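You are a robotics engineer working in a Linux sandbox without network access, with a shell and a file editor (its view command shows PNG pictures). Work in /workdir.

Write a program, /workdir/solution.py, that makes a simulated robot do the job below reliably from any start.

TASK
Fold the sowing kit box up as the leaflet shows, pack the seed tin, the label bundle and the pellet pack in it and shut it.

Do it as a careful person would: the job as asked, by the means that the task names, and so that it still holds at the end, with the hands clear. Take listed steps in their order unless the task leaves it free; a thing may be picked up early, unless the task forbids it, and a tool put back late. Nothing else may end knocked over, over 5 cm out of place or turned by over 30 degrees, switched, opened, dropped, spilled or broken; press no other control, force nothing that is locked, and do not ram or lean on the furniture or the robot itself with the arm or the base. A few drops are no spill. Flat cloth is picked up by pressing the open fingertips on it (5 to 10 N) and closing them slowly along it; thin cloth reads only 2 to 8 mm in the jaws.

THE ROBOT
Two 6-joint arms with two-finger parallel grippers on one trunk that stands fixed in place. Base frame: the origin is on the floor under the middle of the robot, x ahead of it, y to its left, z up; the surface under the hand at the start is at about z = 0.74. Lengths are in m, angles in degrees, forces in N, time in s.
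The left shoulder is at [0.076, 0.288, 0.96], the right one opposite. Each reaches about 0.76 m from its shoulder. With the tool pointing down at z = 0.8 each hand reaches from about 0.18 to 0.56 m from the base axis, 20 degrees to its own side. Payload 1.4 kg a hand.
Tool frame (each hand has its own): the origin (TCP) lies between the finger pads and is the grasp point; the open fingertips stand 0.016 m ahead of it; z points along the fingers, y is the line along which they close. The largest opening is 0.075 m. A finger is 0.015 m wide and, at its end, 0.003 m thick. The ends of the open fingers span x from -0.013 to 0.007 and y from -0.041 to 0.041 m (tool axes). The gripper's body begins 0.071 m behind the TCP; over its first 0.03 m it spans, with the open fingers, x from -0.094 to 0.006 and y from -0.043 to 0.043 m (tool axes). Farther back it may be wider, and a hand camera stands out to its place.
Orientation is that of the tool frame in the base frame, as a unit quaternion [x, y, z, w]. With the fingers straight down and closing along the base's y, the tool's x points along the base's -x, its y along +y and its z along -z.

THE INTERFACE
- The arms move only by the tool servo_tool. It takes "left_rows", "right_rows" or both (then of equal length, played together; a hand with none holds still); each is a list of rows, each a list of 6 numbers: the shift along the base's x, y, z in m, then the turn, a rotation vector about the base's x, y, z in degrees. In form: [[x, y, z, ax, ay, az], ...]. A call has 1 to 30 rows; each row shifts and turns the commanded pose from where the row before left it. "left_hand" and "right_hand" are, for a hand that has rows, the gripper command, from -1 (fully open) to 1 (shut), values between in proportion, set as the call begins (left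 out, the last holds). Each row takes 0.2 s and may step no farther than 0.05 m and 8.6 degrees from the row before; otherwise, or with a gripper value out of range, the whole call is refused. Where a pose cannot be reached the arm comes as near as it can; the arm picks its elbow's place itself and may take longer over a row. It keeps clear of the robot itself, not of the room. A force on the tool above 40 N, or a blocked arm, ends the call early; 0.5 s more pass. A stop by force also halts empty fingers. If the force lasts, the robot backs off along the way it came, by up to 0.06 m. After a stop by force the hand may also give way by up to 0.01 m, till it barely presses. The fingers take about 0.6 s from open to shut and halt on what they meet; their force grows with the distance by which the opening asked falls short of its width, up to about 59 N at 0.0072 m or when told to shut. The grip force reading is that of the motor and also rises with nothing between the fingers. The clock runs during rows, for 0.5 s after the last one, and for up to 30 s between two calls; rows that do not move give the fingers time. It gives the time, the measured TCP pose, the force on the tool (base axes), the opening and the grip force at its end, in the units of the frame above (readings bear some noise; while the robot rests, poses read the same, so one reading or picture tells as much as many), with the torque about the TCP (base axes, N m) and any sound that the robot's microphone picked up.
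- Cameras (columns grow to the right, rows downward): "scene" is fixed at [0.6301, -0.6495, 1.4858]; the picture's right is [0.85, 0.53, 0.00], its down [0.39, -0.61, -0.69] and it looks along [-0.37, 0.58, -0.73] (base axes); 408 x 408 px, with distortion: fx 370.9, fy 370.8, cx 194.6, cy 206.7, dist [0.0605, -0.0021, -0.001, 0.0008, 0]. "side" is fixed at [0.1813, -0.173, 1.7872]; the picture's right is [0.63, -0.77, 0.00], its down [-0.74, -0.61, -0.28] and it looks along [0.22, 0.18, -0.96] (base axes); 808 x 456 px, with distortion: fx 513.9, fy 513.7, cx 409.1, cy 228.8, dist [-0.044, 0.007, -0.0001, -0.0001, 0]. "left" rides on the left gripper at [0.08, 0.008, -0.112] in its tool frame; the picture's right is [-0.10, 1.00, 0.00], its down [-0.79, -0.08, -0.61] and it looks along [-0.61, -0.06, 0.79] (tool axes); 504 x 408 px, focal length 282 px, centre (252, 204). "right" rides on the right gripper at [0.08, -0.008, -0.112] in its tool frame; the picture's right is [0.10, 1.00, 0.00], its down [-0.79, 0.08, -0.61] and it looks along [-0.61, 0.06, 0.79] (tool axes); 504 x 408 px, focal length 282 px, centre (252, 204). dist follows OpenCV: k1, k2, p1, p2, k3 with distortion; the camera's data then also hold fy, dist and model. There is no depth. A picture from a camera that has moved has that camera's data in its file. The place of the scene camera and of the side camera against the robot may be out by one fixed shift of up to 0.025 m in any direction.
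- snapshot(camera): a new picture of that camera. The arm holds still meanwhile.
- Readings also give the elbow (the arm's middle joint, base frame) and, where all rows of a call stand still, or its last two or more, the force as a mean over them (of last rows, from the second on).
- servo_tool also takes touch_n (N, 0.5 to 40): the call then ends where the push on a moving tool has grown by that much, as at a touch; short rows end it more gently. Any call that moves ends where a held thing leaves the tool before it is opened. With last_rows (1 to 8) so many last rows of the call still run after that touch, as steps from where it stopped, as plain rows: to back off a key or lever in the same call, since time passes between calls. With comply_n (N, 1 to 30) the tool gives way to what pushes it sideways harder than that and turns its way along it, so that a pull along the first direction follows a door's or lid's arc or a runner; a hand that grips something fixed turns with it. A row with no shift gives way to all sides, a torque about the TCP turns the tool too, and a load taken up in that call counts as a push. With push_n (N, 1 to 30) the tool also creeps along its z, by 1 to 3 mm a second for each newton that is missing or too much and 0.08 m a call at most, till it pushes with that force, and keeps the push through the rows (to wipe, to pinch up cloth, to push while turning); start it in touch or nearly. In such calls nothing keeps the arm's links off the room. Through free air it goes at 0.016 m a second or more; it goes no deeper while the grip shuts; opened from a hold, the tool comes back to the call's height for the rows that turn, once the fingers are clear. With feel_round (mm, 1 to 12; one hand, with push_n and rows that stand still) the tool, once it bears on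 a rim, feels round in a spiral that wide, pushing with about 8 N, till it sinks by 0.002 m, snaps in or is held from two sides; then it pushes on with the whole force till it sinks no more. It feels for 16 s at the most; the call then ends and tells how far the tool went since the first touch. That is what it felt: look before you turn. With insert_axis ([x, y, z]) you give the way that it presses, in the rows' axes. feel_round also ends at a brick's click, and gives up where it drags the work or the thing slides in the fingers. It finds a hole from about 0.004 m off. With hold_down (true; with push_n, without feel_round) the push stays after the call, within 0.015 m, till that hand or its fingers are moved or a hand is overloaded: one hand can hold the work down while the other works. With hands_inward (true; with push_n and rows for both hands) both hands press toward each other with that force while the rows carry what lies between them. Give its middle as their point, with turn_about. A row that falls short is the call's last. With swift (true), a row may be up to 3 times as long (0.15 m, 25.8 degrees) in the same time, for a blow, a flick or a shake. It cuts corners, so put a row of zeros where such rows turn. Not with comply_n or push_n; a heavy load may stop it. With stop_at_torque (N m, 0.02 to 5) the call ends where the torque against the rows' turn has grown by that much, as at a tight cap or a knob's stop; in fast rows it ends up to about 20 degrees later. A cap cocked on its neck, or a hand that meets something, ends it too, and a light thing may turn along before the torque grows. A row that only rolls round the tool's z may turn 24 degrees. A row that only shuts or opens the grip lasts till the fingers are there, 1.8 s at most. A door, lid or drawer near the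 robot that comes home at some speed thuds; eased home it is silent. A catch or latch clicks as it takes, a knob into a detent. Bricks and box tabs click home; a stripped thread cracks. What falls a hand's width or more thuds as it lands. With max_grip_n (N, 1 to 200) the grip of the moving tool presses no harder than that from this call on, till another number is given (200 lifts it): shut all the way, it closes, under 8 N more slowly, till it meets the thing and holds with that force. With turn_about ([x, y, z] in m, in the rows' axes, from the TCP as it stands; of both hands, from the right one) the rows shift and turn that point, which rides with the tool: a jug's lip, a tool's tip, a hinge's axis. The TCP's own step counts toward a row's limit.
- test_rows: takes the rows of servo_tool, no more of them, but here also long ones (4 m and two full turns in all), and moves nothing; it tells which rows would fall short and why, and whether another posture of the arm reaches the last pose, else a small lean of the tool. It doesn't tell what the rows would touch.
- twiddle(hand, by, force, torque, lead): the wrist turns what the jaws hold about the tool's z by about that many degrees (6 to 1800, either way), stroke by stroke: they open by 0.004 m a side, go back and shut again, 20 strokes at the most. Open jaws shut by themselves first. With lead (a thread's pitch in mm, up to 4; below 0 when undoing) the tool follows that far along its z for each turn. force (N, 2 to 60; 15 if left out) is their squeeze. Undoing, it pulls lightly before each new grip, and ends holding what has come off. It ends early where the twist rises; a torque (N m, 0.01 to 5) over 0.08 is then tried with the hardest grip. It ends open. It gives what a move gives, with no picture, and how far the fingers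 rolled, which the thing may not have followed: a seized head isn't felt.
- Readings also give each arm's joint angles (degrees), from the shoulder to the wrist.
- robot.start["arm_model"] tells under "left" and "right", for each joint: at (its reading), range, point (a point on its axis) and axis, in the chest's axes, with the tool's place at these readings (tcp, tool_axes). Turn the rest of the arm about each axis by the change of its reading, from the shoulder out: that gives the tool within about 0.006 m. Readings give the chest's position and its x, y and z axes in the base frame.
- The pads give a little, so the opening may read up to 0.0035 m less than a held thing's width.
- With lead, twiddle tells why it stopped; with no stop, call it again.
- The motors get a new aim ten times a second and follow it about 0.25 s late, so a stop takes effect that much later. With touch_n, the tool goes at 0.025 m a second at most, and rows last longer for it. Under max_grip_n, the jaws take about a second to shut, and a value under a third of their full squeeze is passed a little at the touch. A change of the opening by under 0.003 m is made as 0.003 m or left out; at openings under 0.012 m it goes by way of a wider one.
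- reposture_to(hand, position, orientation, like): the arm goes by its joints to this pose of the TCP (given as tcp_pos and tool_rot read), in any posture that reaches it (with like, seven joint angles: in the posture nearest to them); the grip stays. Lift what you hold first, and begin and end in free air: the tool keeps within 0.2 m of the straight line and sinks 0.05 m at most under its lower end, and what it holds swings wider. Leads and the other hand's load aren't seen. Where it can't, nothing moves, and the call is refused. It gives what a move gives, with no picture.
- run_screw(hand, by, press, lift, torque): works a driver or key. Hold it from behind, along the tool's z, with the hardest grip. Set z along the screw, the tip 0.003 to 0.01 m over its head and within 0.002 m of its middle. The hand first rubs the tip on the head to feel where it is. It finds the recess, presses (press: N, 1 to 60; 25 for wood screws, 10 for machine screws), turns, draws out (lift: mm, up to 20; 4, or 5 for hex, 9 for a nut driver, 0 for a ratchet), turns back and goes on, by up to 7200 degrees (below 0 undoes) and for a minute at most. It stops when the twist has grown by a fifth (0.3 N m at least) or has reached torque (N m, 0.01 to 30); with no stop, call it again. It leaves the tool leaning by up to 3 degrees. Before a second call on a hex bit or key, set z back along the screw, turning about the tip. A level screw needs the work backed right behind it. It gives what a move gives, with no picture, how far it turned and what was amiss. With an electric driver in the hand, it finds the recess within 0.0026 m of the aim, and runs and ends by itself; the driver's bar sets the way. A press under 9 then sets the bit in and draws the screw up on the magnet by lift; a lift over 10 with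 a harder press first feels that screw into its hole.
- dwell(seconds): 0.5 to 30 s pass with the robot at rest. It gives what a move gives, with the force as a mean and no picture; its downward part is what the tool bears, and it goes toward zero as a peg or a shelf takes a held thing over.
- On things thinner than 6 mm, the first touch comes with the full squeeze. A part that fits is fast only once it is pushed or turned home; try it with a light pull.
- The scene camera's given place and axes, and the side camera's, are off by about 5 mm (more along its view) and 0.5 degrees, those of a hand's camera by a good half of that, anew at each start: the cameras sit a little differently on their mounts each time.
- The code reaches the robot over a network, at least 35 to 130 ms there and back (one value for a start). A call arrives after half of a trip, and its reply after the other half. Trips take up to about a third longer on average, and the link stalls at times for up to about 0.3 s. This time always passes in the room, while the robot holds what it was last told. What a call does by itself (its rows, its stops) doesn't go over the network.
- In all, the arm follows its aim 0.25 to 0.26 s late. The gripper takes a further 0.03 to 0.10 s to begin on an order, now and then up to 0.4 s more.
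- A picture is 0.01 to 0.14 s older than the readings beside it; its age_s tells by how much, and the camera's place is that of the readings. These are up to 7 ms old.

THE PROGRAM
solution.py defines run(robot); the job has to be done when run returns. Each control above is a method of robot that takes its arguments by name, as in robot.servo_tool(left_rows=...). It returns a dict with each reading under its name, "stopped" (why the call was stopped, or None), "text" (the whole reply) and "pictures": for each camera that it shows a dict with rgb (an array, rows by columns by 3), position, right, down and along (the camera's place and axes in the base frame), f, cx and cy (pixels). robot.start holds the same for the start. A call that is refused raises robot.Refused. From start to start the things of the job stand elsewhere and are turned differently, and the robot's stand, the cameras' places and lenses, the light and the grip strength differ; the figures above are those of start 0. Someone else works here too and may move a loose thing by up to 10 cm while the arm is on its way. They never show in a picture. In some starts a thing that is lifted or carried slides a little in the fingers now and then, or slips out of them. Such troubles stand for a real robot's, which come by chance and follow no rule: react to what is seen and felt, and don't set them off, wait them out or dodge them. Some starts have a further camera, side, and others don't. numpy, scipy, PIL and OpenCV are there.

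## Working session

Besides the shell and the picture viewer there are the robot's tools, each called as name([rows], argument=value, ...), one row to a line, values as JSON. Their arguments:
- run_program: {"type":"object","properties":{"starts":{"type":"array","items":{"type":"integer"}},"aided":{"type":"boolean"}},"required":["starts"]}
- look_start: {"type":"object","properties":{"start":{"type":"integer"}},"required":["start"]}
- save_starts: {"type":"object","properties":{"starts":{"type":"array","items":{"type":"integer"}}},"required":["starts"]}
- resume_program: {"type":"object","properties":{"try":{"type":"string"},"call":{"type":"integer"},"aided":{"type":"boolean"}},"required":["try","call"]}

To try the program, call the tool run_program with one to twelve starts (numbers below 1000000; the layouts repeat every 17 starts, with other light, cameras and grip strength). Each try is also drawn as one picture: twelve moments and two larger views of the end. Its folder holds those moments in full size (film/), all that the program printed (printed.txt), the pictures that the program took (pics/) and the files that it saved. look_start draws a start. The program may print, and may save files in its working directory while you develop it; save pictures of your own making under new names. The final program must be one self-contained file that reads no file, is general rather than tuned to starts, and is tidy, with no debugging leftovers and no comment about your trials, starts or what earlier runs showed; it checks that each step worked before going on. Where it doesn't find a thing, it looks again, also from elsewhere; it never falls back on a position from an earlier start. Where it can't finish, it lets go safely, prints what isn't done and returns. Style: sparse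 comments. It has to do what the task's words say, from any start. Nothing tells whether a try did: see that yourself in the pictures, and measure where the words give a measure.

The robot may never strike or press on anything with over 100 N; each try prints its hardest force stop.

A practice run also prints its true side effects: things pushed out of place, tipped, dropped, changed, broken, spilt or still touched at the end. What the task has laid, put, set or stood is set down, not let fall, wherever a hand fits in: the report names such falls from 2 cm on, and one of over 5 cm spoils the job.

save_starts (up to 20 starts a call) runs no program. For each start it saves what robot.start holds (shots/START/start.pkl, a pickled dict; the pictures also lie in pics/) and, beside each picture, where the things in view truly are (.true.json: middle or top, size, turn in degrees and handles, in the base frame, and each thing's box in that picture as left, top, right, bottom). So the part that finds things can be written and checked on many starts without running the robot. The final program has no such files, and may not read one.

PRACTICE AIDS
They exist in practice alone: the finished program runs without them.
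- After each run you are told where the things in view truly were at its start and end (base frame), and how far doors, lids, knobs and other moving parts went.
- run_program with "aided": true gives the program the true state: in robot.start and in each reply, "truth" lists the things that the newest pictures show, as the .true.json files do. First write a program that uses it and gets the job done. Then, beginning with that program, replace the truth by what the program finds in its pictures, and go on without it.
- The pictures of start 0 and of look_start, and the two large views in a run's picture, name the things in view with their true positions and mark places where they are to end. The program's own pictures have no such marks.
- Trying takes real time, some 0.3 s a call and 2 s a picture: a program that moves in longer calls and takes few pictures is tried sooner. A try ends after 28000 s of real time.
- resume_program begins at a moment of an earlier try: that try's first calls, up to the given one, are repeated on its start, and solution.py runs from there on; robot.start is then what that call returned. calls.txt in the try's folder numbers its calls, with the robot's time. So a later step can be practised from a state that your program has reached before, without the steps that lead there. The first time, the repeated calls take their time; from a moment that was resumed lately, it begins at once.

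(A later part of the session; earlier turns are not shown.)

run_program(starts=[119,120,121,122,123,124,125,126,127,128,129,130])

```text
start 119: the program ran to its end; ended at 1406 s after 801 calls; force stops 0; side effects: none; picture: runs/094_start119/film.png
truly, at the start (base frame, m): sowing kit box middle [0.406, 0.093, 0.741], turned 16.0 degrees; seed tin middle [0.613, -0.158, 0.75], turned 118.0 degrees; sowing kit box inside top [0.406, 0.094, 0.743], turned 16.0 degrees; label bundle middle [0.431, -0.2, 0.749], turned -17.0 degrees; pellet pack middle [0.342, -0.332, 0.75], turned -178.0 degrees; sowing kit box left side middle [0.305, 0.063, 0.741], turned to -0.0 degrees (shut 90.0, open 0.0); sowing kit box left front ear middle [0.334, -0.036, 0.741], turned to -0.0 degrees (shut 90.0, open 0.0); sowing kit box left back ear middle [0.277, 0.159, 0.741], turned to 0.0 degrees (shut 90.0, open 0.0); sowing kit box front wall middle [0.435, -0.004, 0.741], turned to -0.0 degrees (shut 90.0, open 0.0); sowing kit box back wall middle [0.378, 0.189, 0.741], turned to -0.0 degrees (shut 90.0, open 0.0); sowing kit box wall top middle [0.442, -0.03, 0.741], turned to -0.0 degrees (shut 90.0, open 0.0); sowing kit box inner wall middle [0.45, -0.056, 0.741], turned to 0.0 degrees (shut 90.0, open 0.0); sowing kit box left lid wing middle [0.258, 0.257, 0.741], turned to 0.0 degrees (shut 90.0, open 0.0); sowing kit box lid middle [0.351, 0.281, 0.741], turned to 0.0 degrees (shut 90.0, open 0.0); sowing kit box right side middle [0.508, 0.122, 0.741], turned to -0.0 degrees (shut 90.0, open 0.0); sowing kit box right front ear middle [0.536, 0.024, 0.741], turned to -0.0 degrees (shut 90.0, open 0.0)
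truly, at the end (base frame, m): sowing kit box middle [0.382, -0.067, 0.741], turned 0.0 degrees; seed tin middle [0.409, -0.085, 0.753], turned 112.0 degrees; sowing kit box inside top [0.382, -0.065, 0.743], turned 0.0 degrees; label bundle middle [0.368, -0.03, 0.752], turned -1.0 degrees; pellet pack middle [0.351, -0.087, 0.753], turned -91.0 degrees; sowing kit box wall top middle [0.381, -0.14, 0.79], turned to 79.1 degrees (shut 90.0, open 0.0); sowing kit box front wall middle [0.381, -0.144, 0.766], turned to 89.5 degrees (shut 90.0, open 0.0); sowing kit box left front ear middle [0.33, -0.14, 0.765], turned to 89.6 degrees (shut 90.0, open 0.0); sowing kit box inner wall middle [0.381, -0.137, 0.767], turned to 99.9 degrees (shut 90.0, open 0.0); sowing kit box lid flap middle [0.381, -0.132, 0.763], turned to 85.3 degrees (shut 90.0, open 0.0); sowing kit box lid middle [0.382, -0.06, 0.786], turned to 94.6 degrees (shut 90.0, open 0.0); sowing kit box left side middle [0.301, -0.066, 0.766], turned to 91.4 degrees (shut 90.0, open 0.0); sowing kit box left lid wing middle [0.309, -0.062, 0.768], turned to 103.3 degrees (shut 90.0, open 0.0); sowing kit box right side middle [0.463, -0.068, 0.766], turned to 91.5 degrees (shut 90.0, open 0.0); sowing kit box right lid wing middle [0.455, -0.063, 0.768], turned to 103.3 degrees (shut 90.0, open 0.0); leaflet middle [0.672, 0.172, 0.873], turned -79.0 degrees
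truly, parts that move: sowing kit box left side turns from 90 (shut) to 0 (open) degrees: -0 at the start, -0 to 160 on the way, 91.4 at the end; sowing kit box left front ear turns from 90 (shut) to 0 (open) degrees: -0 at the start, -69.3 to 156.5 on the way, 89.6 at the end; sowing kit box left back ear turns from 90 (shut) to 0 (open) degrees: 0 at the start, -69.7 to 166 on the way, 95.6 at the end; sowing kit box front wall turns from 90 (shut) to 0 (open) degrees: -0 at the start, -2.5 to 90.8 on the way, 89.5 at the end; sowing kit box back wall turns from 90 (shut) to 0 (open) degrees: -0 at the start, -1.4 to 91.4 on the way, 88.1 at the end; sowing kit box wall top turns from 90 (shut) to 0 (open) degrees: -0 at the start, -0.7 to 97.7 on the way, 79.1 at the end; sowing kit box inner wall turns from 90 (shut) to 0 (open) degrees: 0 at the start, 0 to 110.8 on the way, 99.9 at the end; sowing kit box left lid wing turns from 90 (shut) to 0 (open) degrees: 0 at the start, 0 to 172 on the way, 103.3 at the end

start 120: the program ran to its end; ended at 1466 s after 855 calls; force stops 0; side effects: none; picture: runs/094_start120/film.png
truly, at the start (base frame, m): sowing kit box middle [0.385, 0.115, 0.741], turned 43.0 degrees; seed tin middle [0.519, -0.279, 0.75], turned 110.0 degrees; sowing kit box inside top [0.384, 0.116, 0.743], turned 43.0 degrees; label bundle middle [0.606, -0.052, 0.749], turned 156.0 degrees; pellet pack middle [0.474, -0.129, 0.75], turned -116.0 degrees; sowing kit box left side middle [0.308, 0.043, 0.741], turned to 0.0 degrees (shut 90.0, open 0.0); sowing kit box back wall middle [0.317, 0.189, 0.741], turned to -0.0 degrees (shut 90.0, open 0.0); sowing kit box left back ear middle [0.24, 0.117, 0.741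], turned to 0.0 degrees (shut 90.0, open 0.0); sowing kit box front wall middle [0.454, 0.041, 0.741], turned to -0.0 degrees (shut 90.0, open 0.0); sowing kit box left front ear middle [0.378, -0.032, 0.741], turned to -0.0 degrees (shut 90.0, open 0.0); sowing kit box lid middle [0.252, 0.259, 0.741], turned to -0.0 degrees (shut 90.0, open 0.0); sowing kit box left lid wing middle [0.18, 0.196, 0.741], turned to 0.0 degrees (shut 90.0, open 0.0); sowing kit box right side middle [0.463, 0.187, 0.741], turned to -0.0 degrees (shut 90.0, open 0.0); sowing kit box right back ear middle [0.394, 0.26, 0.741], turned to 0.0 degrees (shut 90.0, open 0.0); sowing kit box wall top middle [0.473, 0.021, 0.741], turned to -0.0 degrees (shut 90.0, open 0.0); sowing kit box inner wall middle [0.491, 0.001, 0.741], turned to -0.0 degrees (shut 90.0, open 0.0)
truly, at the end (base frame, m): sowing kit box middle [0.378, -0.044, 0.741], turned -1.0 degrees; seed tin middle [0.341, -0.06, 0.753], turned 68.0 degrees; sowing kit box inside top [0.378, -0.042, 0.743], turned -1.0 degrees; label bundle middle [0.378, 0.004, 0.752], turned 179.0 degrees; pellet pack middle [0.401, -0.058, 0.753], turned -91.0 degrees; sowing kit box wall top middle [0.377, -0.118, 0.79], turned to 80.0 degrees (shut 90.0, open 0.0); sowing kit box front wall middle [0.377, -0.121, 0.766], turned to 89.5 degrees (shut 90.0, open 0.0); sowing kit box inner wall middle [0.377, -0.114, 0.767], turned to 99.0 degrees (shut 90.0, open 0.0); sowing kit box left front ear middle [0.325, -0.117, 0.765], turned to 89.6 degrees (shut 90.0, open 0.0); sowing kit box right front ear middle [0.428, -0.118, 0.765], turned to 89.6 degrees (shut 90.0, open 0.0); sowing kit box lid flap middle [0.377, -0.109, 0.763],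 turned to 84.7 degrees (shut 90.0, open 0.0); sowing kit box lid middle [0.378, -0.037, 0.786], turned to 95.0 degrees (shut 90.0, open 0.0); sowing kit box back wall middle [0.379, 0.034, 0.766], turned to 87.6 degrees (shut 90.0, open 0.0); sowing kit box left side middle [0.297, -0.043, 0.766], turned to 91.5 degrees (shut 90.0, open 0.0); sowing kit box left lid wing middle [0.305, -0.038, 0.768], turned to 103.0 degrees (shut 90.0, open 0.0); sowing kit box left back ear middle [0.325, 0.03, 0.765], turned to 89.5 degrees (shut 90.0, open 0.0)
truly, parts that move: sowing kit box left side turns from 90 (shut) to 0 (open) degrees: 0 at the start, 0 to 161.8 on the way, 91.5 at the end; sowing kit box back wall turns from 90 (shut) to 0 (open) degrees: -0 at the start, -1.1 to 90.7 on the way, 87.6 at the end; sowing kit box left back ear turns from 90 (shut) to 0 (open) degrees: 0 at the start, -76.2 to 157.4 on the way, 89.5 at the end; sowing kit box front wall turns from 90 (shut) to 0 (open) degrees: -0 at the start, -7.9 to 90.6 on the way, 89.5 at the end; sowing kit box left front ear turns from 90 (shut) to 0 (open) degrees: -0 at the start, -75.7 to 160.6 on the way, 89.6 at the end; sowing kit box lid turns from 90 (shut) to 0 (open) degrees: -0 at the start, -0.3 to 95.1 on the way, 95 at the end; sowing kit box left lid wing turns from 90 (shut) to 0 (open) degrees: 0 at the start, 0 to 172 on the way, 103 at the end; sowing kit box right side turns from 90 (shut) to 0 (open) degrees: -0 at the start, -0 to 158.4 on the way, 91.4 at the end

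start 121: the program ran to its end; ended at 1648 s after 916 calls; force stops 0; side effects: none; picture: runs/094_start121/film.png
truly, at the start (base frame, m): sowing kit box middle [0.368, 0.241, 0.741], turned -3.0 degrees; seed tin middle [0.505, -0.062, 0.75], turned -78.0 degrees; sowing kit box inside top [0.368, 0.243, 0.743], turned -3.0 degrees; label bundle middle [0.299, -0.031, 0.749], turned 66.0 degrees; pellet pack middle [0.428, -0.035, 0.75], turned 77.0 degrees; sowing kit box left side middle [0.262, 0.247, 0.741], turned to -0.0 degrees (shut 90.0, open 0.0); sowing kit box left front ear middle [0.256, 0.145, 0.741], turned to -0.0 degrees (shut 90.0, open 0.0); sowing kit box front wall middle [0.362, 0.14, 0.741], turned to -0.0 degrees (shut 90.0, open 0.0); sowing kit box left back ear middle [0.269, 0.348, 0.741], turned to 0.0 degrees (shut 90.0, open 0.0); sowing kit box back wall middle [0.374, 0.342, 0.741], turned to -0.0 degrees (shut 90.0, open 0.0); sowing kit box wall top middle [0.36, 0.113, 0.741], turned to -0.0 degrees (shut 90.0, open 0.0); sowing kit box inner wall middle [0.359, 0.086, 0.741], turned to 0.0 degrees (shut 90.0, open 0.0); sowing kit box right side middle [0.473, 0.235, 0.741], turned to -0.0 degrees (shut 90.0, open 0.0); sowing kit box right front ear middle [0.467, 0.132, 0.741], turned to -0.0 degrees (shut 90.0, open 0.0); sowing kit box right back ear middle [0.479, 0.335, 0.741], turned to 0.0 degrees (shut 90.0, open 0.0); sowing kit box left lid wing middle [0.285, 0.446, 0.741], turned to 0.0 degrees (shut 90.0, open 0.0)
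truly, at the end (base frame, m): sowing kit box middle [0.384, -0.047, 0.741], turned 1.0 degrees; seed tin middle [0.346, -0.063, 0.753], turned -91.0 degrees; sowing kit box inside top [0.384, -0.045, 0.743], turned 1.0 degrees; label bundle middle [0.388, -0.014, 0.752], turned 0.0 degrees; pellet pack middle [0.405, -0.069, 0.753], turned 90.0 degrees; sowing kit box wall top middle [0.385, -0.121, 0.79], turned to 77.9 degrees (shut 90.0, open 0.0); sowing kit box front wall middle [0.385, -0.124, 0.766], turned to 89.6 degrees (shut 90.0, open 0.0); sowing kit box left front ear middle [0.333, -0.121, 0.765], turned to 89.6 degrees (shut 90.0, open 0.0); sowing kit box inner wall middle [0.385, -0.117, 0.767], turned to 101.1 degrees (shut 90.0, open 0.0); sowing kit box right front ear middle [0.437, -0.12, 0.765], turned to 89.6 degrees (shut 90.0, open 0.0); sowing kit box lid middle [0.384, -0.04, 0.786], turned to 94.9 degrees (shut 90.0, open 0.0); sowing kit box left side middle [0.304, -0.048, 0.766], turned to 91.5 degrees (shut 90.0, open 0.0); sowing kit box left lid wing middle [0.311, -0.043, 0.768], turned to 103.1 degrees (shut 90.0, open 0.0); sowing kit box right side middle [0.465, -0.046, 0.766], turned to 91.5 degrees (shut 90.0, open 0.0); sowing kit box back wall middle [0.384, 0.03, 0.766], turned to 87.7 degrees (shut 90.0, open 0.0); leaflet middle [0.699, 0.183, 0.873], turned -83.0 degrees
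truly, parts that move: sowing kit box left side turns from 90 (shut) to 0 (open) degrees: -0 at the start, -0 to 161.7 on the way, 91.5 at the end; sowing kit box left front ear turns from 90 (shut) to 0 (open) degrees: -0 at the start, -75.5 to 161.8 on the way, 89.6 at the end; sowing kit box front wall turns from 90 (shut) to 0 (open) degrees: -0 at the start, -3.8 to 90.6 on the way, 89.6 at the end; sowing kit box left back ear turns from 90 (shut) to 0 (open) degrees: 0 at the start, -75.9 to 160.5 on the way, 91.5 at the end; sowing kit box back wall turns from 90 (shut) to 0 (open) degrees: -0 at the start, -0.6 to 90.8 on the way, 87.7 at the end; sowing kit box wall top turns from 90 (shut) to 0 (open) degrees: -0 at the start, -0.5 to 89.7 on the way, 77.9 at the end; sowing kit box inner wall turns from 90 (shut) to 0 (open) degrees: 0 at the start, 0 to 110.5 on the way, 101.1 at the end; sowing kit box right side turns from 90 (shut) to 0 (open) degrees: -0 at the start, -0 to 161.9 on the way, 91.5 at the end

start 122: the program ran to its end; ended at 1522 s after 846 calls; force stops 0; side effects: none; picture: runs/094_start122/film.png
truly, at the start (base frame, m): sowing kit box middle [0.325, 0.219, 0.741], turned -14.0 degrees; seed tin middle [0.45, -0.058, 0.75], turned 179.0 degrees; sowing kit box inside top [0.325, 0.221, 0.743], turned -14.0 degrees; label bundle middle [0.359, -0.134, 0.749], turned -114.0 degrees; pellet pack middle [0.453, -0.212, 0.75], turned 128.0 degrees; sowing kit box front wall middle [0.301, 0.121, 0.741], turned to -0.0 degrees (shut 90.0, open 0.0); sowing kit box wall top middle [0.294, 0.095, 0.741], turned to -0.0 degrees (shut 90.0, open 0.0); sowing kit box inner wall middle [0.288, 0.068,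 0.741], turned to 0.0 degrees (shut 90.0, open 0.0); sowing kit box left front ear middle [0.198, 0.145, 0.741], turned to -0.0 degrees (shut 90.0, open 0.0); sowing kit box right front ear middle [0.403, 0.094, 0.741], turned to -0.0 degrees (shut 90.0, open 0.0); sowing kit box left side middle [0.222, 0.244, 0.741], turned to -0.0 degrees (shut 90.0, open 0.0); sowing kit box right side middle [0.427, 0.194, 0.741], turned to -0.0 degrees (shut 90.0, open 0.0); sowing kit box back wall middle [0.348, 0.317, 0.741], turned to -0.0 degrees (shut 90.0, open 0.0); sowing kit box left back ear middle [0.246, 0.341, 0.741], turned to 0.0 degrees (shut 90.0, open 0.0); sowing kit box right back ear middle [0.451, 0.291, 0.741], turned to 0.0 degrees (shut 90.0, open 0.0); sowing kit box lid middle [0.371, 0.41, 0.741], turned to 0.0 degrees (shut 90.0, open 0.0)
truly, at the end (base frame, m): sowing kit box middle [0.378, -0.063, 0.741], turned -2.0 degrees; seed tin middle [0.34, -0.078, 0.753], turned 168.0 degrees; sowing kit box inside top [0.378, -0.061, 0.743], turned -2.0 degrees; pellet pack middle [0.4, -0.081, 0.753], turned 87.0 degrees; sowing kit box wall top middle [0.375, -0.136, 0.79], turned to 79.8 degrees (shut 90.0, open 0.0); sowing kit box front wall middle [0.375, -0.14, 0.766], turned to 89.5 degrees (shut 90.0, open 0.0); sowing kit box inner wall middle [0.375, -0.133, 0.767], turned to 99.2 degrees (shut 90.0, open 0.0); sowing kit box left front ear middle [0.324, -0.134, 0.765], turned to 89.6 degrees (shut 90.0, open 0.0); sowing kit box right front ear middle [0.427, -0.138, 0.765], turned to 89.6 degrees (shut 90.0, open 0.0); sowing kit box lid flap middle [0.375, -0.128, 0.764], turned to 85.2 degrees (shut 90.0, open 0.0); sowing kit box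 lid middle [0.378, -0.056, 0.786], turned to 94.6 degrees (shut 90.0, open 0.0); sowing kit box left side middle [0.297, -0.06, 0.766], turned to 91.5 degrees (shut 90.0, open 0.0); sowing kit box left lid wing middle [0.305, -0.056, 0.768], turned to 103.1 degrees (shut 90.0, open 0.0); sowing kit box right side middle [0.459, -0.066, 0.766], turned to 91.5 degrees (shut 90.0, open 0.0); sowing kit box right lid wing middle [0.451, -0.061, 0.768], turned to 103.3 degrees (shut 90.0, open 0.0); leaflet middle [0.713, 0.254, 0.873], turned -87.0 degrees
truly, parts that move: sowing kit box front wall turns from 90 (shut) to 0 (open) degrees: -0 at the start, -2.8 to 90.6 on the way, 89.5 at the end; sowing kit box wall top turns from 90 (shut) to 0 (open) degrees: -0 at the start, -0.7 to 97.2 on the way, 79.8 at the end; sowing kit box inner wall turns from 90 (shut) to 0 (open) degrees: 0 at the start, 0 to 110.6 on the way, 99.2 at the end; sowing kit box left front ear turns from 90 (shut) to 0 (open) degrees: -0 at the start, -76.2 to 160.6 on the way, 89.6 at the end; sowing kit box right front ear turns from 90 (shut) to 0 (open) degrees: -0 at the start, -76.3 to 148.9 on the way, 89.6 at the end; sowing kit box left side turns from 90 (shut) to 0 (open) degrees: -0 at the start, -0 to 161.9 on the way, 91.5 at the end; sowing kit box right side turns from 90 (shut) to 0 (open) degrees: -0 at the start, -0 to 161.9 on the way, 91.5 at the end; sowing kit box back wall turns from 90 (shut) to 0 (open) degrees: -0 at the start, -1.4 to 91.4 on the way, 87.9 at the end

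start 123: the program ran to its end; ended at 1476 s after 840 calls; force stops 1, the hardest at 40 N; side effects: none; picture: runs/094_start123/film.png
truly, at the start (base frame, m): sowing kit box middle [0.396, 0.126, 0.741], turned -4.0 degrees; seed tin middle [0.64, -0.06, 0.75], turned 154.0 degrees; sowing kit box inside top [0.396, 0.128, 0.743], turned -4.0 degrees; label bundle middle [0.54, -0.19, 0.749], turned 154.0 degrees; pellet pack middle [0.535, -0.094, 0.75], turned -54.0 degrees; sowing kit box left side middle [0.29, 0.133, 0.741], turned to -0.0 degrees (shut 90.0, open 0.0); sowing kit box left back ear middle [0.297, 0.233, 0.741], turned to 0.0 degrees (shut 90.0, open 0.0); sowing kit box left front ear middle [0.283, 0.031, 0.741], turned to -0.0 degrees (shut 90.0, open 0.0); sowing kit box back wall middle [0.402, 0.227, 0.741], turned to -0.0 degrees (shut 90.0, open 0.0); sowing kit box front wall middle [0.389, 0.025, 0.741], turned to -0.0 degrees (shut 90.0, open 0.0); sowing kit box wall top middle [0.387, -0.002, 0.741], turned to -0.0 degrees (shut 90.0, open 0.0); sowing kit box inner wall middle [0.385, -0.029, 0.741], turned to 0.0 degrees (shut 90.0, open 0.0); sowing kit box right side middle [0.501, 0.119, 0.741], turned to -0.0 degrees (shut 90.0, open 0.0); sowing kit box left lid wing middle [0.314, 0.331, 0.741], turned to 0.0 degrees (shut 90.0, open 0.0); sowing kit box lid middle [0.409, 0.322, 0.741], turned to 0.0 degrees (shut 90.0, open 0.0); sowing kit box right back ear middle [0.507, 0.219, 0.741], turned to 0.0 degrees (shut 90.0, open 0.0)
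truly, at the end (base frame, m): sowing kit box middle [0.367, -0.06, 0.741], turned 1.0 degrees; seed tin middle [0.398, -0.078, 0.753], turned 122.0 degrees; sowing kit box inside top [0.367, -0.058, 0.743], turned 1.0 degrees; label bundle middle [0.366, -0.028, 0.752], turned -178.0 degrees; pellet pack middle [0.338, -0.077, 0.753], turned -88.0 degrees; sowing kit box wall top middle [0.367, -0.133, 0.79], turned to 78.5 degrees (shut 90.0, open 0.0); sowing kit box front wall middle [0.367, -0.136, 0.766], turned to 89.5 degrees (shut 90.0, open 0.0); sowing kit box inner wall middle [0.367, -0.129, 0.767], turned to 100.4 degrees (shut 90.0, open 0.0); sowing kit box left front ear middle [0.316, -0.134, 0.765], turned to 89.6 degrees (shut 90.0, open 0.0); sowing kit box right front ear middle [0.419, -0.133, 0.765], turned to 89.6 degrees (shut 90.0, open 0.0); sowing kit box lid flap middle [0.367, -0.125, 0.763], turned to 84.9 degrees (shut 90.0, open 0.0); sowing kit box lid middle [0.367, -0.053, 0.786], turned to 94.9 degrees (shut 90.0, open 0.0); sowing kit box left side middle [0.286, -0.06, 0.766], turned to 91.5 degrees (shut 90.0, open 0.0); sowing kit box left lid wing middle [0.294, -0.056, 0.768], turned to 103.0 degrees (shut 90.0, open 0.0); sowing kit box right side middle [0.448, -0.059, 0.766], turned to 91.5 degrees (shut 90.0, open 0.0); sowing kit box right lid wing middle [0.439, -0.054, 0.768], turned to 103.2 degrees (shut 90.0, open 0.0)
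truly, parts that move: sowing kit box left side turns from 90 (shut) to 0 (open) degrees: -0 at the start, -0 to 162.5 on the way, 91.5 at the end; sowing kit box left back ear turns from 90 (shut) to 0 (open) degrees: 0 at the start, -78.5 to 160.6 on the way, 92.4 at the end; sowing kit box left front ear turns from 90 (shut) to 0 (open) degrees: -0 at the start, -78.1 to 161 on the way, 89.6 at the end; sowing kit box back wall turns from 90 (shut) to 0 (open) degrees: -0 at the start, -1.5 to 90.8 on the way, 87.7 at the end; sowing kit box front wall turns from 90 (shut) to 0 (open) degrees: -0 at the start, -3.8 to 90.6 on the way, 89.5 at the end; sowing kit box wall top turns from 90 (shut) to 0 (open) degrees: -0 at the start, -0.8 to 91.4 on the way, 78.5 at the end; sowing kit box inner wall turns from 90 (shut) to 0 (open) degrees: 0 at the start, 0 to 112.9 on the way, 100.4 at the end; sowing kit box right side turns from 90 (shut) to 0 (open) degrees: -0 at the start, -0 to 162.7 on the way, 91.5 at the end

start 124: the program ran to its end; ended at 1518 s after 870 calls; force stops 0; side effects: none; picture: runs/094_start124/film.png
truly, at the start (base frame, m): sowing kit box middle [0.418, 0.25, 0.741], turned -11.0 degrees; seed tin middle [0.501, -0.011, 0.75], turned 158.0 degrees; sowing kit box inside top [0.418, 0.252, 0.743], turned -11.0 degrees; label bundle middle [0.571, -0.135, 0.749], turned -155.0 degrees; pellet pack middle [0.341, -0.144, 0.75], turned 63.0 degrees; sowing kit box left side middle [0.314, 0.27, 0.741], turned to -0.0 degrees (shut 90.0, open 0.0); sowing kit box left front ear middle [0.295, 0.169, 0.741], turned to -0.0 degrees (shut 90.0, open 0.0); sowing kit box front wall middle [0.399, 0.151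, 0.741], turned to -0.0 degrees (shut 90.0, open 0.0); sowing kit box wall top middle [0.394, 0.124, 0.741], turned to -0.0 degrees (shut 90.0, open 0.0); sowing kit box left back ear middle [0.333, 0.368, 0.741], turned to 0.0 degrees (shut 90.0, open 0.0); sowing kit box inner wall middle [0.389, 0.098, 0.741], turned to 0.0 degrees (shut 90.0, open 0.0); sowing kit box back wall middle [0.436, 0.349, 0.741], turned to -0.0 degrees (shut 90.0, open 0.0); sowing kit box right side middle [0.521, 0.23, 0.741], turned to -0.0 degrees (shut 90.0, open 0.0); sowing kit box right front ear middle [0.502, 0.13, 0.741], turned to -0.0 degrees (shut 90.0, open 0.0); sowing kit box left lid wing middle [0.361, 0.463, 0.741], turned to 0.0 degrees (shut 90.0, open 0.0); sowing kit box right back ear middle [0.54, 0.329, 0.741], turned to 0.0 degrees (shut 90.0, open 0.0)
truly, at the end (base frame, m): sowing kit box middle [0.377, -0.048, 0.741], turned -1.0 degrees; seed tin middle [0.337, -0.066, 0.753], turned 158.0 degrees; sowing kit box inside top [0.377, -0.046, 0.743], turned -1.0 degrees; label bundle middle [0.368, -0.006, 0.752], turned 179.0 degrees; pellet pack middle [0.398, -0.068, 0.753], turned 89.0 degrees; sowing kit box wall top middle [0.375, -0.122, 0.79], turned to 79.7 degrees (shut 90.0, open 0.0); sowing kit box front wall middle [0.375, -0.125, 0.766], turned to 89.5 degrees (shut 90.0, open 0.0); sowing kit box inner wall middle [0.376, -0.118, 0.767], turned to 99.3 degrees (shut 90.0, open 0.0); sowing kit box left front ear middle [0.324, -0.121, 0.765], turned to 89.6 degrees (shut 90.0, open 0.0); sowing kit box right front ear middle [0.427, -0.122, 0.765], turned to 89.6 degrees (shut 90.0, open 0.0); sowing kit box lid flap middle [0.376,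 -0.113, 0.763], turned to 85.0 degrees (shut 90.0, open 0.0); sowing kit box lid middle [0.377, -0.041, 0.786], turned to 94.8 degrees (shut 90.0, open 0.0); sowing kit box left side middle [0.296, -0.047, 0.766], turned to 91.5 degrees (shut 90.0, open 0.0); sowing kit box left lid wing middle [0.304, -0.042, 0.768], turned to 103.4 degrees (shut 90.0, open 0.0); sowing kit box right side middle [0.458, -0.05, 0.766], turned to 91.5 degrees (shut 90.0, open 0.0); sowing kit box right lid wing middle [0.45, -0.045, 0.768], turned to 103.4 degrees (shut 90.0, open 0.0)
truly, parts that move: sowing kit box left side turns from 90 (shut) to 0 (open) degrees: -0 at the start, -0 to 161.2 on the way, 91.5 at the end; sowing kit box left front ear turns from 90 (shut) to 0 (open) degrees: -0 at the start, -73.7 to 158.6 on the way, 89.6 at the end; sowing kit box front wall turns from 90 (shut) to 0 (open) degrees: -0 at the start, -2.9 to 90.6 on the way, 89.5 at the end; sowing kit box wall top turns from 90 (shut) to 0 (open) degrees: -0 at the start, -0.6 to 97.3 on the way, 79.7 at the end; sowing kit box left back ear turns from 90 (shut) to 0 (open) degrees: 0 at the start, -74.1 to 160.6 on the way, 93.5 at the end; sowing kit box inner wall turns from 90 (shut) to 0 (open) degrees: 0 at the start, 0 to 110.2 on the way, 99.3 at the end; sowing kit box back wall turns from 90 (shut) to 0 (open) degrees: -0 at the start, -1.4 to 91.2 on the way, 87.8 at the end; sowing kit box right side turns from 90 (shut) to 0 (open) degrees: -0 at the start, -0 to 161.8 on the way, 91.5 at the end

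start 125: the program ran to its end; ended at 1469 s after 856 calls; force stops 0; side effects: none; picture: runs/094_start125/film.png
truly, at the start (base frame, m): sowing kit box middle [0.45, 0.149, 0.741], turned -21.0 degrees; seed tin middle [0.719, -0.104, 0.75], turned 8.0 degrees; sowing kit box inside top [0.451, 0.15, 0.743], turned -21.0 degrees; label bundle middle [0.641, -0.238, 0.749], turned 179.0 degrees; pellet pack middle [0.483, -0.146, 0.75], turned -46.0 degrees; sowing kit box left front ear middle [0.315, 0.09, 0.741], turned to -0.0 degrees (shut 90.0, open 0.0); sowing kit box left side middle [0.351, 0.186, 0.741], turned to -0.0 degrees (shut 90.0, open 0.0); sowing kit box front wall middle [0.415, 0.054, 0.741], turned to -0.0 degrees (shut 90.0, open 0.0); sowing kit box wall top middle [0.405, 0.029, 0.741], turned to -0.0 degrees (shut 90.0, open 0.0); sowing kit box left back ear middle [0.387, 0.279, 0.741], turned to 0.0 degrees (shut 90.0, open 0.0); sowing kit box inner wall middle [0.396, 0.003, 0.741], turned to 0.0 degrees (shut 90.0, open 0.0); sowing kit box back wall middle [0.486, 0.243, 0.741], turned to -0.0 degrees (shut 90.0, open 0.0); sowing kit box right front ear middle [0.513, 0.016, 0.741], turned to -0.0 degrees (shut 90.0, open 0.0); sowing kit box right side middle [0.549, 0.111, 0.741], turned to -0.0 degrees (shut 90.0, open 0.0); sowing kit box left lid wing middle [0.431, 0.369, 0.741], turned to 0.0 degrees (shut 90.0, open 0.0); sowing kit box lid middle [0.519, 0.332, 0.741], turned to 0.0 degrees (shut 90.0, open 0.0)
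truly, at the end (base frame, m): sowing kit box middle [0.368, -0.062, 0.741], turned -1.0 degrees; seed tin middle [0.403, -0.082, 0.753], turned -29.0 degrees; sowing kit box inside top [0.368, -0.061, 0.743], turned -1.0 degrees; label bundle middle [0.379, -0.024, 0.752], turned 180.0 degrees; pellet pack middle [0.341, -0.079, 0.753], turned 89.0 degrees; sowing kit box wall top middle [0.366, -0.136, 0.79], turned to 79.7 degrees (shut 90.0, open 0.0); sowing kit box front wall middle [0.366, -0.139, 0.766], turned to 89.5 degrees (shut 90.0, open 0.0); sowing kit box inner wall middle [0.367, -0.132, 0.767], turned to 99.3 degrees (shut 90.0, open 0.0); sowing kit box left front ear middle [0.315, -0.134, 0.765], turned to 89.6 degrees (shut 90.0, open 0.0); sowing kit box right front ear middle [0.418, -0.137, 0.765], turned to 89.6 degrees (shut 90.0, open 0.0); sowing kit box lid flap middle [0.367, -0.127, 0.763], turned to 84.8 degrees (shut 90.0, open 0.0); sowing kit box lid middle [0.368, -0.055, 0.786], turned to 94.9 degrees (shut 90.0, open 0.0); sowing kit box left side middle [0.287, -0.06, 0.766], turned to 91.5 degrees (shut 90.0, open 0.0); sowing kit box right side middle [0.449, -0.064, 0.766], turned to 91.5 degrees (shut 90.0, open 0.0); sowing kit box left lid wing middle [0.295, -0.056, 0.768], turned to 103.0 degrees (shut 90.0, open 0.0); sowing kit box right lid wing middle [0.441, -0.059, 0.768], turned to 103.2 degrees (shut 90.0, open 0.0)
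truly, parts that move: sowing kit box left front ear turns from 90 (shut) to 0 (open) degrees: -0 at the start, -77.3 to 161.1 on the way, 89.6 at the end; sowing kit box left side turns from 90 (shut) to 0 (open) degrees: -0 at the start, -0 to 162.2 on the way, 91.5 at the end; sowing kit box front wall turns from 90 (shut) to 0 (open) degrees: -0 at the start, -3 to 90.7 on the way, 89.5 at the end; sowing kit box wall top turns from 90 (shut) to 0 (open) degrees: -0 at the start, -0.9 to 97.8 on the way, 79.7 at the end; sowing kit box left back ear turns from 90 (shut) to 0 (open) degrees: 0 at the start, -77.7 to 164.6 on the way, 92.2 at the end; sowing kit box inner wall turns from 90 (shut) to 0 (open) degrees: 0 at the start, 0 to 109.9 on the way, 99.3 at the end; sowing kit box back wall turns from 90 (shut) to 0 (open) degrees: -0 at the start, -1.3 to 91.3 on the way, 87.7 at the end; sowing kit box right front ear turns from 90 (shut) to 0 (open) degrees: -0 at the start, -78.4 to 148.5 on the way, 89.6 at the end

start 126: the program ran to its end; ended at 1832 s after 1020 calls; force stops 0; side effects: none; picture: runs/094_start126/film.png
truly, at the start (base frame, m): sowing kit box middle [0.413, 0.3, 0.741], turned 27.0 degrees; seed tin middle [0.537, -0.134, 0.75], turned -30.0 degrees; sowing kit box inside top [0.412, 0.302, 0.743], turned 27.0 degrees; label bundle middle [0.623, -0.007, 0.749], turned 121.0 degrees; pellet pack middle [0.453, 0.057, 0.75], turned -16.0 degrees; sowing kit box left side middle [0.319, 0.252, 0.741], turned to -0.0 degrees (shut 90.0, open 0.0); sowing kit box left front ear middle [0.365, 0.161, 0.741], turned to -0.0 degrees (shut 90.0, open 0.0); sowing kit box left back ear middle [0.274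, 0.342, 0.741], turned to 0.0 degrees (shut 90.0, open 0.0); sowing kit box front wall middle [0.459, 0.21, 0.741], turned to -0.0 degrees (shut 90.0, open 0.0); sowing kit box wall top middle [0.471, 0.186, 0.741], turned to -0.0 degrees (shut 90.0, open 0.0); sowing kit box back wall middle [0.367, 0.39, 0.741], turned to -0.0 degrees (shut 90.0, open 0.0); sowing kit box inner wall middle [0.483, 0.162, 0.741], turned to 0.0 degrees (shut 90.0, open 0.0); sowing kit box left lid wing middle [0.238, 0.435, 0.741], turned to 0.0 degrees (shut 90.0, open 0.0); sowing kit box right side middle [0.507, 0.348, 0.741], turned to 0.0 degrees (shut 90.0, open 0.0); sowing kit box right front ear middle [0.553, 0.257, 0.741], turned to -0.0 degrees (shut 90.0, open 0.0); sowing kit box lid middle [0.324, 0.475, 0.741], turned to -0.0 degrees (shut 90.0, open 0.0)
truly, at the end (base frame, m): sowing kit box middle [0.38, -0.042, 0.741], turned -1.0 degrees; seed tin middle [0.34, -0.058, 0.753], turned -61.0 degrees; sowing kit box inside top [0.38, -0.04, 0.743], turned -1.0 degrees; label bundle middle [0.389, 0.003, 0.752], turned 179.0 degrees; pellet pack middle [0.399, -0.062, 0.753], turned 90.0 degrees; sowing kit box wall top middle [0.379, -0.115, 0.79], turned to 79.9 degrees (shut 90.0, open 0.0); sowing kit box front wall middle [0.379, -0.119, 0.766], turned to 89.5 degrees (shut 90.0, open 0.0); sowing kit box left front ear middle [0.327, -0.115, 0.765], turned to 89.6 degrees (shut 90.0, open 0.0); sowing kit box inner wall middle [0.379, -0.112, 0.767], turned to 99.1 degrees (shut 90.0, open 0.0); sowing kit box right front ear middle [0.431, -0.116, 0.765], turned to 89.6 degrees (shut 90.0, open 0.0); sowing kit box lid flap middle [0.379, -0.107, 0.764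], turned to 85.0 degrees (shut 90.0, open 0.0); sowing kit box lid middle [0.38, -0.035, 0.786], turned to 94.8 degrees (shut 90.0, open 0.0); sowing kit box left side middle [0.299, -0.041, 0.766], turned to 91.4 degrees (shut 90.0, open 0.0); sowing kit box left lid wing middle [0.307, -0.037, 0.768], turned to 102.7 degrees (shut 90.0, open 0.0); sowing kit box back wall middle [0.381, 0.036, 0.766], turned to 87.8 degrees (shut 90.0, open 0.0); sowing kit box right side middle [0.461, -0.043, 0.766], turned to 91.5 degrees (shut 90.0, open 0.0)
truly, parts that move: sowing kit box left side turns from 90 (shut) to 0 (open) degrees: -0 at the start, -0 to 160.6 on the way, 91.4 at the end; sowing kit box left front ear turns from 90 (shut) to 0 (open) degrees: -0 at the start, -71.7 to 158.5 on the way, 89.6 at the end; sowing kit box left back ear turns from 90 (shut) to 0 (open) degrees: 0 at the start, -72.1 to 164.2 on the way, 93 at the end; sowing kit box front wall turns from 90 (shut) to 0 (open) degrees: -0 at the start, -2.6 to 90.6 on the way, 89.5 at the end; sowing kit box wall top turns from 90 (shut) to 0 (open) degrees: -0 at the start, -0.8 to 98 on the way, 79.9 at the end; sowing kit box back wall turns from 90 (shut) to 0 (open) degrees: -0 at the start, -1.1 to 91.3 on the way, 87.8 at the end; sowing kit box inner wall turns from 90 (shut) to 0 (open) degrees: 0 at the start, 0 to 109.9 on the way, 99.1 at the end; sowing kit box left lid wing turns from 90 (shut) to 0 (open) degrees: 0 at the start, 0 to 172 on the way, 102.7 at the end

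start 127: the program ran to its end; ended at 1641 s after 875 calls; force stops 0; side effects: none; picture: runs/094_start127/film.png
truly, at the start (base frame, m): sowing kit box middle [0.313, 0.242, 0.741], turned -22.0 degrees; seed tin middle [0.494, 0.183, 0.75], turned 12.0 degrees; sowing kit box inside top [0.313, 0.244, 0.743], turned -22.0 degrees; label bundle middle [0.395, -0.089, 0.749], turned 75.0 degrees; pellet pack middle [0.293, -0.036, 0.75], turned -24.0 degrees; sowing kit box back wall middle [0.351, 0.336, 0.741], turned to -0.0 degrees (shut 90.0, open 0.0); sowing kit box inner wall middle [0.254, 0.099, 0.741], turned to 0.0 degrees (shut 90.0, open 0.0); sowing kit box left back ear middle [0.253, 0.375, 0.741], turned to 0.0 degrees (shut 90.0, open 0.0); sowing kit box wall top middle [0.264, 0.124, 0.741], turned to -0.0 degrees (shut 90.0, open 0.0); sowing kit box left side middle [0.215, 0.282, 0.741], turned to -0.0 degrees (shut 90.0, open 0.0); sowing kit box lid middle [0.387, 0.424, 0.741], turned to 0.0 degrees (shut 90.0, open 0.0); sowing kit box front wall middle [0.275, 0.149, 0.741], turned to -0.0 degrees (shut 90.0, open 0.0); sowing kit box right front ear middle [0.372, 0.108, 0.741], turned to -0.0 degrees (shut 90.0, open 0.0); sowing kit box right back ear middle [0.448, 0.295, 0.741], turned to 0.0 degrees (shut 90.0, open 0.0); sowing kit box left lid wing middle [0.3, 0.463, 0.741], turned to 0.0 degrees (shut 90.0, open 0.0); sowing kit box right side middle [0.411, 0.202, 0.741], turned to -0.0 degrees (shut 90.0, open 0.0)
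truly, at the end (base frame, m): sowing kit box middle [0.374, -0.035, 0.741], turned 2.0 degrees; sowing kit box inside top [0.374, -0.033, 0.743], turned 2.0 degrees; label bundle middle [0.364, 0.009, 0.752], turned 2.0 degrees; pellet pack middle [0.401, -0.055, 0.753], turned -87.0 degrees; sowing kit box wall top middle [0.377, -0.108, 0.79], turned to 79.2 degrees (shut 90.0, open 0.0); leaflet middle [0.664, 0.347, 0.873], turned -83.0 degrees; sowing kit box front wall middle [0.377, -0.111, 0.766], turned to 89.5 degrees (shut 90.0, open 0.0); sowing kit box left front ear middle [0.325, -0.11, 0.765], turned to 89.6 degrees (shut 90.0, open 0.0); sowing kit box inner wall middle [0.377, -0.104, 0.767], turned to 99.8 degrees (shut 90.0, open 0.0); sowing kit box lid flap middle [0.377, -0.1, 0.765], turned to 86.1 degrees (shut 90.0, open 0.0); sowing kit box lid middle [0.374, -0.028, 0.787], turned to 93.8 degrees (shut 90.0, open 0.0); sowing kit box back wall middle [0.371, 0.043, 0.766], turned to 88.3 degrees (shut 90.0, open 0.0); sowing kit box left side middle [0.294, -0.038, 0.766], turned to 91.5 degrees (shut 90.0, open 0.0); sowing kit box left lid wing middle [0.301, -0.033, 0.769], turned to 103.1 degrees (shut 90.0, open 0.0); sowing kit box right back ear middle [0.426, 0.037, 0.765], turned to 97.9 degrees (shut 90.0, open 0.0); sowing kit box left back ear middle [0.318, 0.033, 0.765], turned to 97.8 degrees (shut 90.0, open 0.0)
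truly, parts that move: sowing kit box back wall turns from 90 (shut) to 0 (open) degrees: -0 at the start, -1 to 91.1 on the way, 88.3 at the end; sowing kit box inner wall turns from 90 (shut) to 0 (open) degrees: 0 at the start, 0 to 110.2 on the way, 99.8 at the end; sowing kit box left back ear turns from 90 (shut) to 0 (open) degrees: 0 at the start, -76.7 to 163.1 on the way, 97.8 at the end; sowing kit box wall top turns from 90 (shut) to 0 (open) degrees: -0 at the start, -0.6 to 97.4 on the way, 79.2 at the end; sowing kit box left side turns from 90 (shut) to 0 (open) degrees: -0 at the start, -0 to 162 on the way, 91.5 at the end; sowing kit box lid turns from 90 (shut) to 0 (open) degrees: 0 at the start, -0.4 to 93.8 on the way, 93.8 at the end; sowing kit box front wall turns from 90 (shut) to 0 (open) degrees: -0 at the start, -3.5 to 90.6 on the way, 89.5 at the end; sowing kit box right front ear turns from 90 (shut) to 0 (open) degrees: -0 at the start, -76.5 to 150.9 on the way, 89.6 at the end

start 128: the program ran to its end; ended at 1679 s after 964 calls; force stops 0; side effects: none; picture: runs/094_start128/film.png
truly, at the start (base frame, m): sowing kit box middle [0.43, 0.21, 0.742], turned -15.0 degrees; seed tin middle [0.527, -0.131, 0.75], turned -91.0 degrees; sowing kit box inside top [0.43, 0.211, 0.743], turned -15.0 degrees; label bundle middle [0.298, -0.073, 0.749], turned 77.0 degrees; pellet pack middle [0.44, -0.048, 0.75], turned 77.0 degrees; sowing kit box left side middle [0.327, 0.236, 0.742], turned to -0.0 degrees (shut 90.0, open 0.0); sowing kit box left front ear middle [0.302, 0.137, 0.742], turned to 0.0 degrees (shut 90.0, open 0.0); sowing kit box front wall middle [0.404, 0.112, 0.741], turned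 to 0.0 degrees (shut 90.0, open 0.0); sowing kit box left back ear middle [0.353, 0.333, 0.742], turned to 0.0 degrees (shut 90.0, open 0.0); sowing kit box wall top middle [0.398, 0.086, 0.741], turned to 0.0 degrees (shut 90.0, open 0.0); sowing kit box back wall middle [0.455, 0.307, 0.742], turned to -0.0 degrees (shut 90.0, open 0.0); sowing kit box inner wall middle [0.391, 0.06, 0.741], turned to 0.0 degrees (shut 90.0, open 0.0); sowing kit box right side middle [0.532, 0.183, 0.742], turned to -0.0 degrees (shut 90.0, open 0.0); sowing kit box right front ear middle [0.506, 0.084, 0.742], turned to -0.0 degrees (shut 90.0, open 0.0); sowing kit box left lid wing middle [0.388, 0.427, 0.741], turned to 0.0 degrees (shut 90.0, open 0.0); sowing kit box right back ear middle [0.557, 0.28, 0.742], turned to 0.0 degrees (shut 90.0, open 0.0)
truly, at the end (base frame, m): sowing kit box middle [0.372, -0.033, 0.741], turned 5.0 degrees; seed tin middle [0.339, -0.053, 0.753], turned -117.0 degrees; sowing kit box inside top [0.372, -0.032, 0.743], turned 5.0 degrees; label bundle middle [0.362, 0.002, 0.752], turned 6.0 degrees; pellet pack middle [0.399, -0.048, 0.753], turned 95.0 degrees; sowing kit box wall top middle [0.378, -0.107, 0.79], turned to 80.4 degrees (shut 90.0, open 0.0); sowing kit box front wall middle [0.379, -0.11, 0.766], turned to 89.5 degrees (shut 90.0, open 0.0); sowing kit box left front ear middle [0.327, -0.111, 0.765], turned to 89.6 degrees (shut 90.0, open 0.0); sowing kit box inner wall middle [0.378, -0.103, 0.767], turned to 98.6 degrees (shut 90.0, open 0.0); sowing kit box lid flap middle [0.378, -0.098, 0.763], turned to 84.8 degrees (shut 90.0, open 0.0); sowing kit box right front ear middle [0.431, -0.102, 0.766], turned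 to 89.6 degrees (shut 90.0, open 0.0); leaflet middle [0.708, 0.3, 0.873], turned -85.0 degrees; sowing kit box lid middle [0.371, -0.026, 0.786], turned to 94.9 degrees (shut 90.0, open 0.0); sowing kit box back wall middle [0.365, 0.044, 0.766], turned to 87.7 degrees (shut 90.0, open 0.0); sowing kit box left side middle [0.291, -0.04, 0.766], turned to 91.5 degrees (shut 90.0, open 0.0); sowing kit box left lid wing middle [0.299, -0.035, 0.768], turned to 103.1 degrees (shut 90.0, open 0.0)
truly, parts that move: sowing kit box left side turns from 90 (shut) to 0 (open) degrees: -0 at the start, -0 to 161.5 on the way, 91.5 at the end; sowing kit box left front ear turns from 90 (shut) to 0 (open) degrees: 0 at the start, -74.7 to 161.9 on the way, 89.6 at the end; sowing kit box front wall turns from 90 (shut) to 0 (open) degrees: 0 at the start, -12.2 to 90.7 on the way, 89.5 at the end; sowing kit box left back ear turns from 90 (shut) to 0 (open) degrees: 0 at the start, -75.1 to 158.5 on the way, 91.1 at the end; sowing kit box wall top turns from 90 (shut) to 0 (open) degrees: 0 at the start, -0.5 to 97.4 on the way, 80.4 at the end; sowing kit box back wall turns from 90 (shut) to 0 (open) degrees: -0 at the start, -1.4 to 90.8 on the way, 87.7 at the end; sowing kit box inner wall turns from 90 (shut) to 0 (open) degrees: 0 at the start, 0 to 110.9 on the way, 98.6 at the end; sowing kit box right side turns from 90 (shut) to 0 (open) degrees: -0 at the start, -0 to 151.2 on the way, 89.8 at the end

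start 129: the program ran to its end; ended at 1596 s after 896 calls; force stops 0; side effects: none; picture: runs/094_start129/film.png
truly, at the start (base frame, m): sowing kit box middle [0.456, 0.175, 0.741], turned 3.0 degrees; seed tin middle [0.634, -0.216, 0.75], turned -161.0 degrees; sowing kit box inside top [0.456, 0.177, 0.743], turned 3.0 degrees; label bundle middle [0.637, 0.006, 0.749], turned 128.0 degrees; pellet pack middle [0.499, -0.116, 0.75], turned -159.0 degrees; sowing kit box left side middle [0.35, 0.17, 0.741], turned to -0.0 degrees (shut 90.0, open 0.0); sowing kit box left front ear middle [0.355, 0.068, 0.741], turned to -0.0 degrees (shut 90.0, open 0.0); sowing kit box left back ear middle [0.346, 0.27, 0.741], turned to 0.0 degrees (shut 90.0, open 0.0); sowing kit box front wall middle [0.46, 0.074, 0.741], turned to -0.0 degrees (shut 90.0, open 0.0); sowing kit box wall top middle [0.462, 0.047, 0.741], turned to -0.0 degrees (shut 90.0, open 0.0); sowing kit box back wall middle [0.452, 0.276, 0.741], turned to -0.0 degrees (shut 90.0, open 0.0); sowing kit box inner wall middle [0.463, 0.02, 0.741], turned to 0.0 degrees (shut 90.0, open 0.0); sowing kit box left lid wing middle [0.352, 0.37, 0.741], turned to 0.0 degrees (shut 90.0, open 0.0); sowing kit box right side middle [0.562, 0.18, 0.741], turned to -0.0 degrees (shut 90.0, open 0.0); sowing kit box lid middle [0.448, 0.371, 0.741], turned to 0.0 degrees (shut 90.0, open 0.0); sowing kit box right front ear middle [0.566, 0.077, 0.741], turned to -0.0 degrees (shut 90.0, open 0.0)
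truly, at the end (base frame, m): sowing kit box middle [0.428, -0.062, 0.741], turned 1.0 degrees; seed tin middle [0.456, -0.079, 0.753], turned 178.0 degrees; sowing kit box inside top [0.428, -0.061, 0.743], turned 1.0 degrees; label bundle middle [0.432, -0.015, 0.752], turned -180.0 degrees; pellet pack middle [0.397, -0.079, 0.753], turned -89.0 degrees; sowing kit box wall top middle [0.429, -0.136, 0.79], turned to 79.3 degrees (shut 90.0, open 0.0); sowing kit box left front ear middle [0.377, -0.137, 0.766], turned to 89.6 degrees (shut 90.0, open 0.0); sowing kit box front wall middle [0.429, -0.139, 0.766], turned to 89.5 degrees (shut 90.0, open 0.0); sowing kit box inner wall middle [0.429, -0.132, 0.767], turned to 99.7 degrees (shut 90.0, open 0.0); sowing kit box lid flap middle [0.429, -0.128, 0.763], turned to 84.9 degrees (shut 90.0, open 0.0); sowing kit box right front ear middle [0.481, -0.135, 0.766], turned to 89.6 degrees (shut 90.0, open 0.0); sowing kit box lid middle [0.428, -0.056, 0.786], turned to 94.9 degrees (shut 90.0, open 0.0); sowing kit box left side middle [0.346, -0.064, 0.766], turned to 89.8 degrees (shut 90.0, open 0.0); sowing kit box left lid wing middle [0.355, -0.059, 0.768], turned to 103.3 degrees (shut 90.0, open 0.0); sowing kit box right lid wing middle [0.5, -0.057, 0.768], turned to 103.4 degrees (shut 90.0, open 0.0); sowing kit box right side middle [0.509, -0.061, 0.766], turned to 89.7 degrees (shut 90.0, open 0.0)
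truly, parts that move: sowing kit box left side turns from 90 (shut) to 0 (open) degrees: -0 at the start, -0 to 148.9 on the way, 89.8 at the end; sowing kit box left front ear turns from 90 (shut) to 0 (open) degrees: -0 at the start, -29.9 to 151 on the way, 89.6 at the end; sowing kit box left back ear turns from 90 (shut) to 0 (open) degrees: 0 at the start, -30.5 to 160 on the way, 91.8 at the end; sowing kit box front wall turns from 90 (shut) to 0 (open) degrees: -0 at the start, -0.6 to 91.4 on the way, 89.5 at the end; sowing kit box wall top turns from 90 (shut) to 0 (open) degrees: -0 at the start, -0.7 to 95.8 on the way, 79.3 at the end; sowing kit box back wall turns from 90 (shut) to 0 (open) degrees: -0 at the start, -1.3 to 90.7 on the way, 87.8 at the end; sowing kit box inner wall turns from 90 (shut) to 0 (open) degrees: 0 at the start, 0 to 102.3 on the way, 99.7 at the end; sowing kit box left lid wing turns from 90 (shut) to 0 (open) degrees: 0 at the start, 0 to 172 on the way, 103.3 at the end

start 130: the program ran to its end; ended at 3298 s after 1947 calls; force stops 2, the hardest at 40 N; side effects: none; picture: runs/094_start130/film.png
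truly, at the start (base frame, m): sowing kit box middle [0.496, 0.133, 0.741], turned 13.0 degrees; seed tin middle [0.539, -0.292, 0.75], turned -161.0 degrees; sowing kit box inside top [0.496, 0.135, 0.743], turned 13.0 degrees; label bundle middle [0.597, -0.148, 0.749], turned 162.0 degrees; pellet pack middle [0.469, -0.144, 0.75], turned -174.0 degrees; sowing kit box left side middle [0.394, 0.109, 0.741], turned to -0.0 degrees (shut 90.0, open 0.0); sowing kit box left front ear middle [0.417, 0.01, 0.741], turned to -0.0 degrees (shut 90.0, open 0.0); sowing kit box left back ear middle [0.371, 0.207, 0.741], turned to 0.0 degrees (shut 90.0, open 0.0); sowing kit box front wall middle [0.519, 0.035, 0.741], turned to -0.0 degrees (shut 90.0, open 0.0); sowing kit box wall top middle [0.526, 0.009, 0.741], turned to -0.0 degrees (shut 90.0, open 0.0); sowing kit box back wall middle [0.474, 0.232, 0.741], turned to -0.0 degrees (shut 90.0, open 0.0); sowing kit box inner wall middle [0.532, -0.018, 0.741], turned to 0.0 degrees (shut 90.0, open 0.0); sowing kit box left lid wing middle [0.358, 0.306, 0.741], turned to 0.0 degrees (shut 90.0, open 0.0); sowing kit box lid middle [0.452, 0.325, 0.741], turned to 0.0 degrees (shut 90.0, open 0.0); sowing kit box right side middle [0.599, 0.157, 0.741], turned to -0.0 degrees (shut 90.0, open 0.0); sowing kit box right front ear middle [0.622, 0.058, 0.741], turned to -0.0 degrees (shut 90.0, open 0.0)
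truly, at the end (base frame, m): sowing kit box middle [0.416, -0.029, 0.741], turned -3.0 degrees; seed tin middle [0.539, -0.292, 0.75], turned -161.0 degrees; sowing kit box inside top [0.416, -0.027, 0.743], turned -3.0 degrees; label bundle middle [0.423, -0.279, 0.749], turned -179.0 degrees; pellet pack middle [0.44, -0.358, 0.75], turned -180.0 degrees; sowing kit box lid flap middle [0.432, 0.258, 0.742], turned to 0.3 degrees (shut 90.0, open 0.0); sowing kit box inner wall middle [0.41, -0.133, 0.792], turned to 68.7 degrees (shut 90.0, open 0.0); sowing kit box wall top middle [0.409, -0.147, 0.771], turned to 30.1 degrees (shut 90.0, open 0.0); sowing kit box left lid wing middle [0.332, 0.175, 0.742], turned to 0.5 degrees (shut 90.0, open 0.0); sowing kit box lid middle [0.427, 0.167, 0.741], turned to -0.0 degrees (shut 90.0, open 0.0); sowing kit box front wall middle [0.41, -0.126, 0.755], turned to 33.5 degrees (shut 90.0, open 0.0); sowing kit box left front ear middle [0.36, -0.1, 0.765], turned to 88.1 degrees (shut 90.0, open 0.0); sowing kit box right front ear middle [0.463, -0.106, 0.765], turned to 88.1 degrees (shut 90.0, open 0.0); sowing kit box right lid wing middle [0.522, 0.165, 0.742], turned to 0.4 degrees (shut 90.0, open 0.0); sowing kit box back wall middle [0.421, 0.072, 0.741], turned to 0.0 degrees (shut 90.0, open 0.0); sowing kit box left back ear middle [0.365, 0.042, 0.765], turned to 101.4 degrees (shut 90.0, open 0.0)
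truly, parts that move: sowing kit box left side turns from 90 (shut) to 0 (open) degrees: -0 at the start, -0 to 162.5 on the way, 91.9 at the end; sowing kit box left front ear turns from 90 (shut) to 0 (open) degrees: -0 at the start, -78.2 to 164.4 on the way, 88.1 at the end; sowing kit box left back ear turns from 90 (shut) to 0 (open) degrees: 0 at the start, -78.7 to 171 on the way, 101.4 at the end; sowing kit box front wall turns from 90 (shut) to 0 (open) degrees: -0 at the start, -0.2 to 90.6 on the way, 33.5 at the end; sowing kit box wall top turns from 90 (shut) to 0 (open) degrees: -0 at the start, -0.8 to 75.3 on the way, 30.1 at the end; sowing kit box back wall turns from 90 (shut) to 0 (open) degrees: -0 at the start, -1.4 to 13.1 on the way, 0 at the end; sowing kit box inner wall turns from 90 (shut) to 0 (open) degrees: 0 at the start, 0 to 118.7 on the way, 68.7 at the end; sowing kit box left lid wing turns from 90 (shut) to 0 (open) degrees: 0 at the start, 0 to 0.7 on the way, 0.5 at the end
Not done: could not push the left side upright (every try failed), nor what follows it.
```

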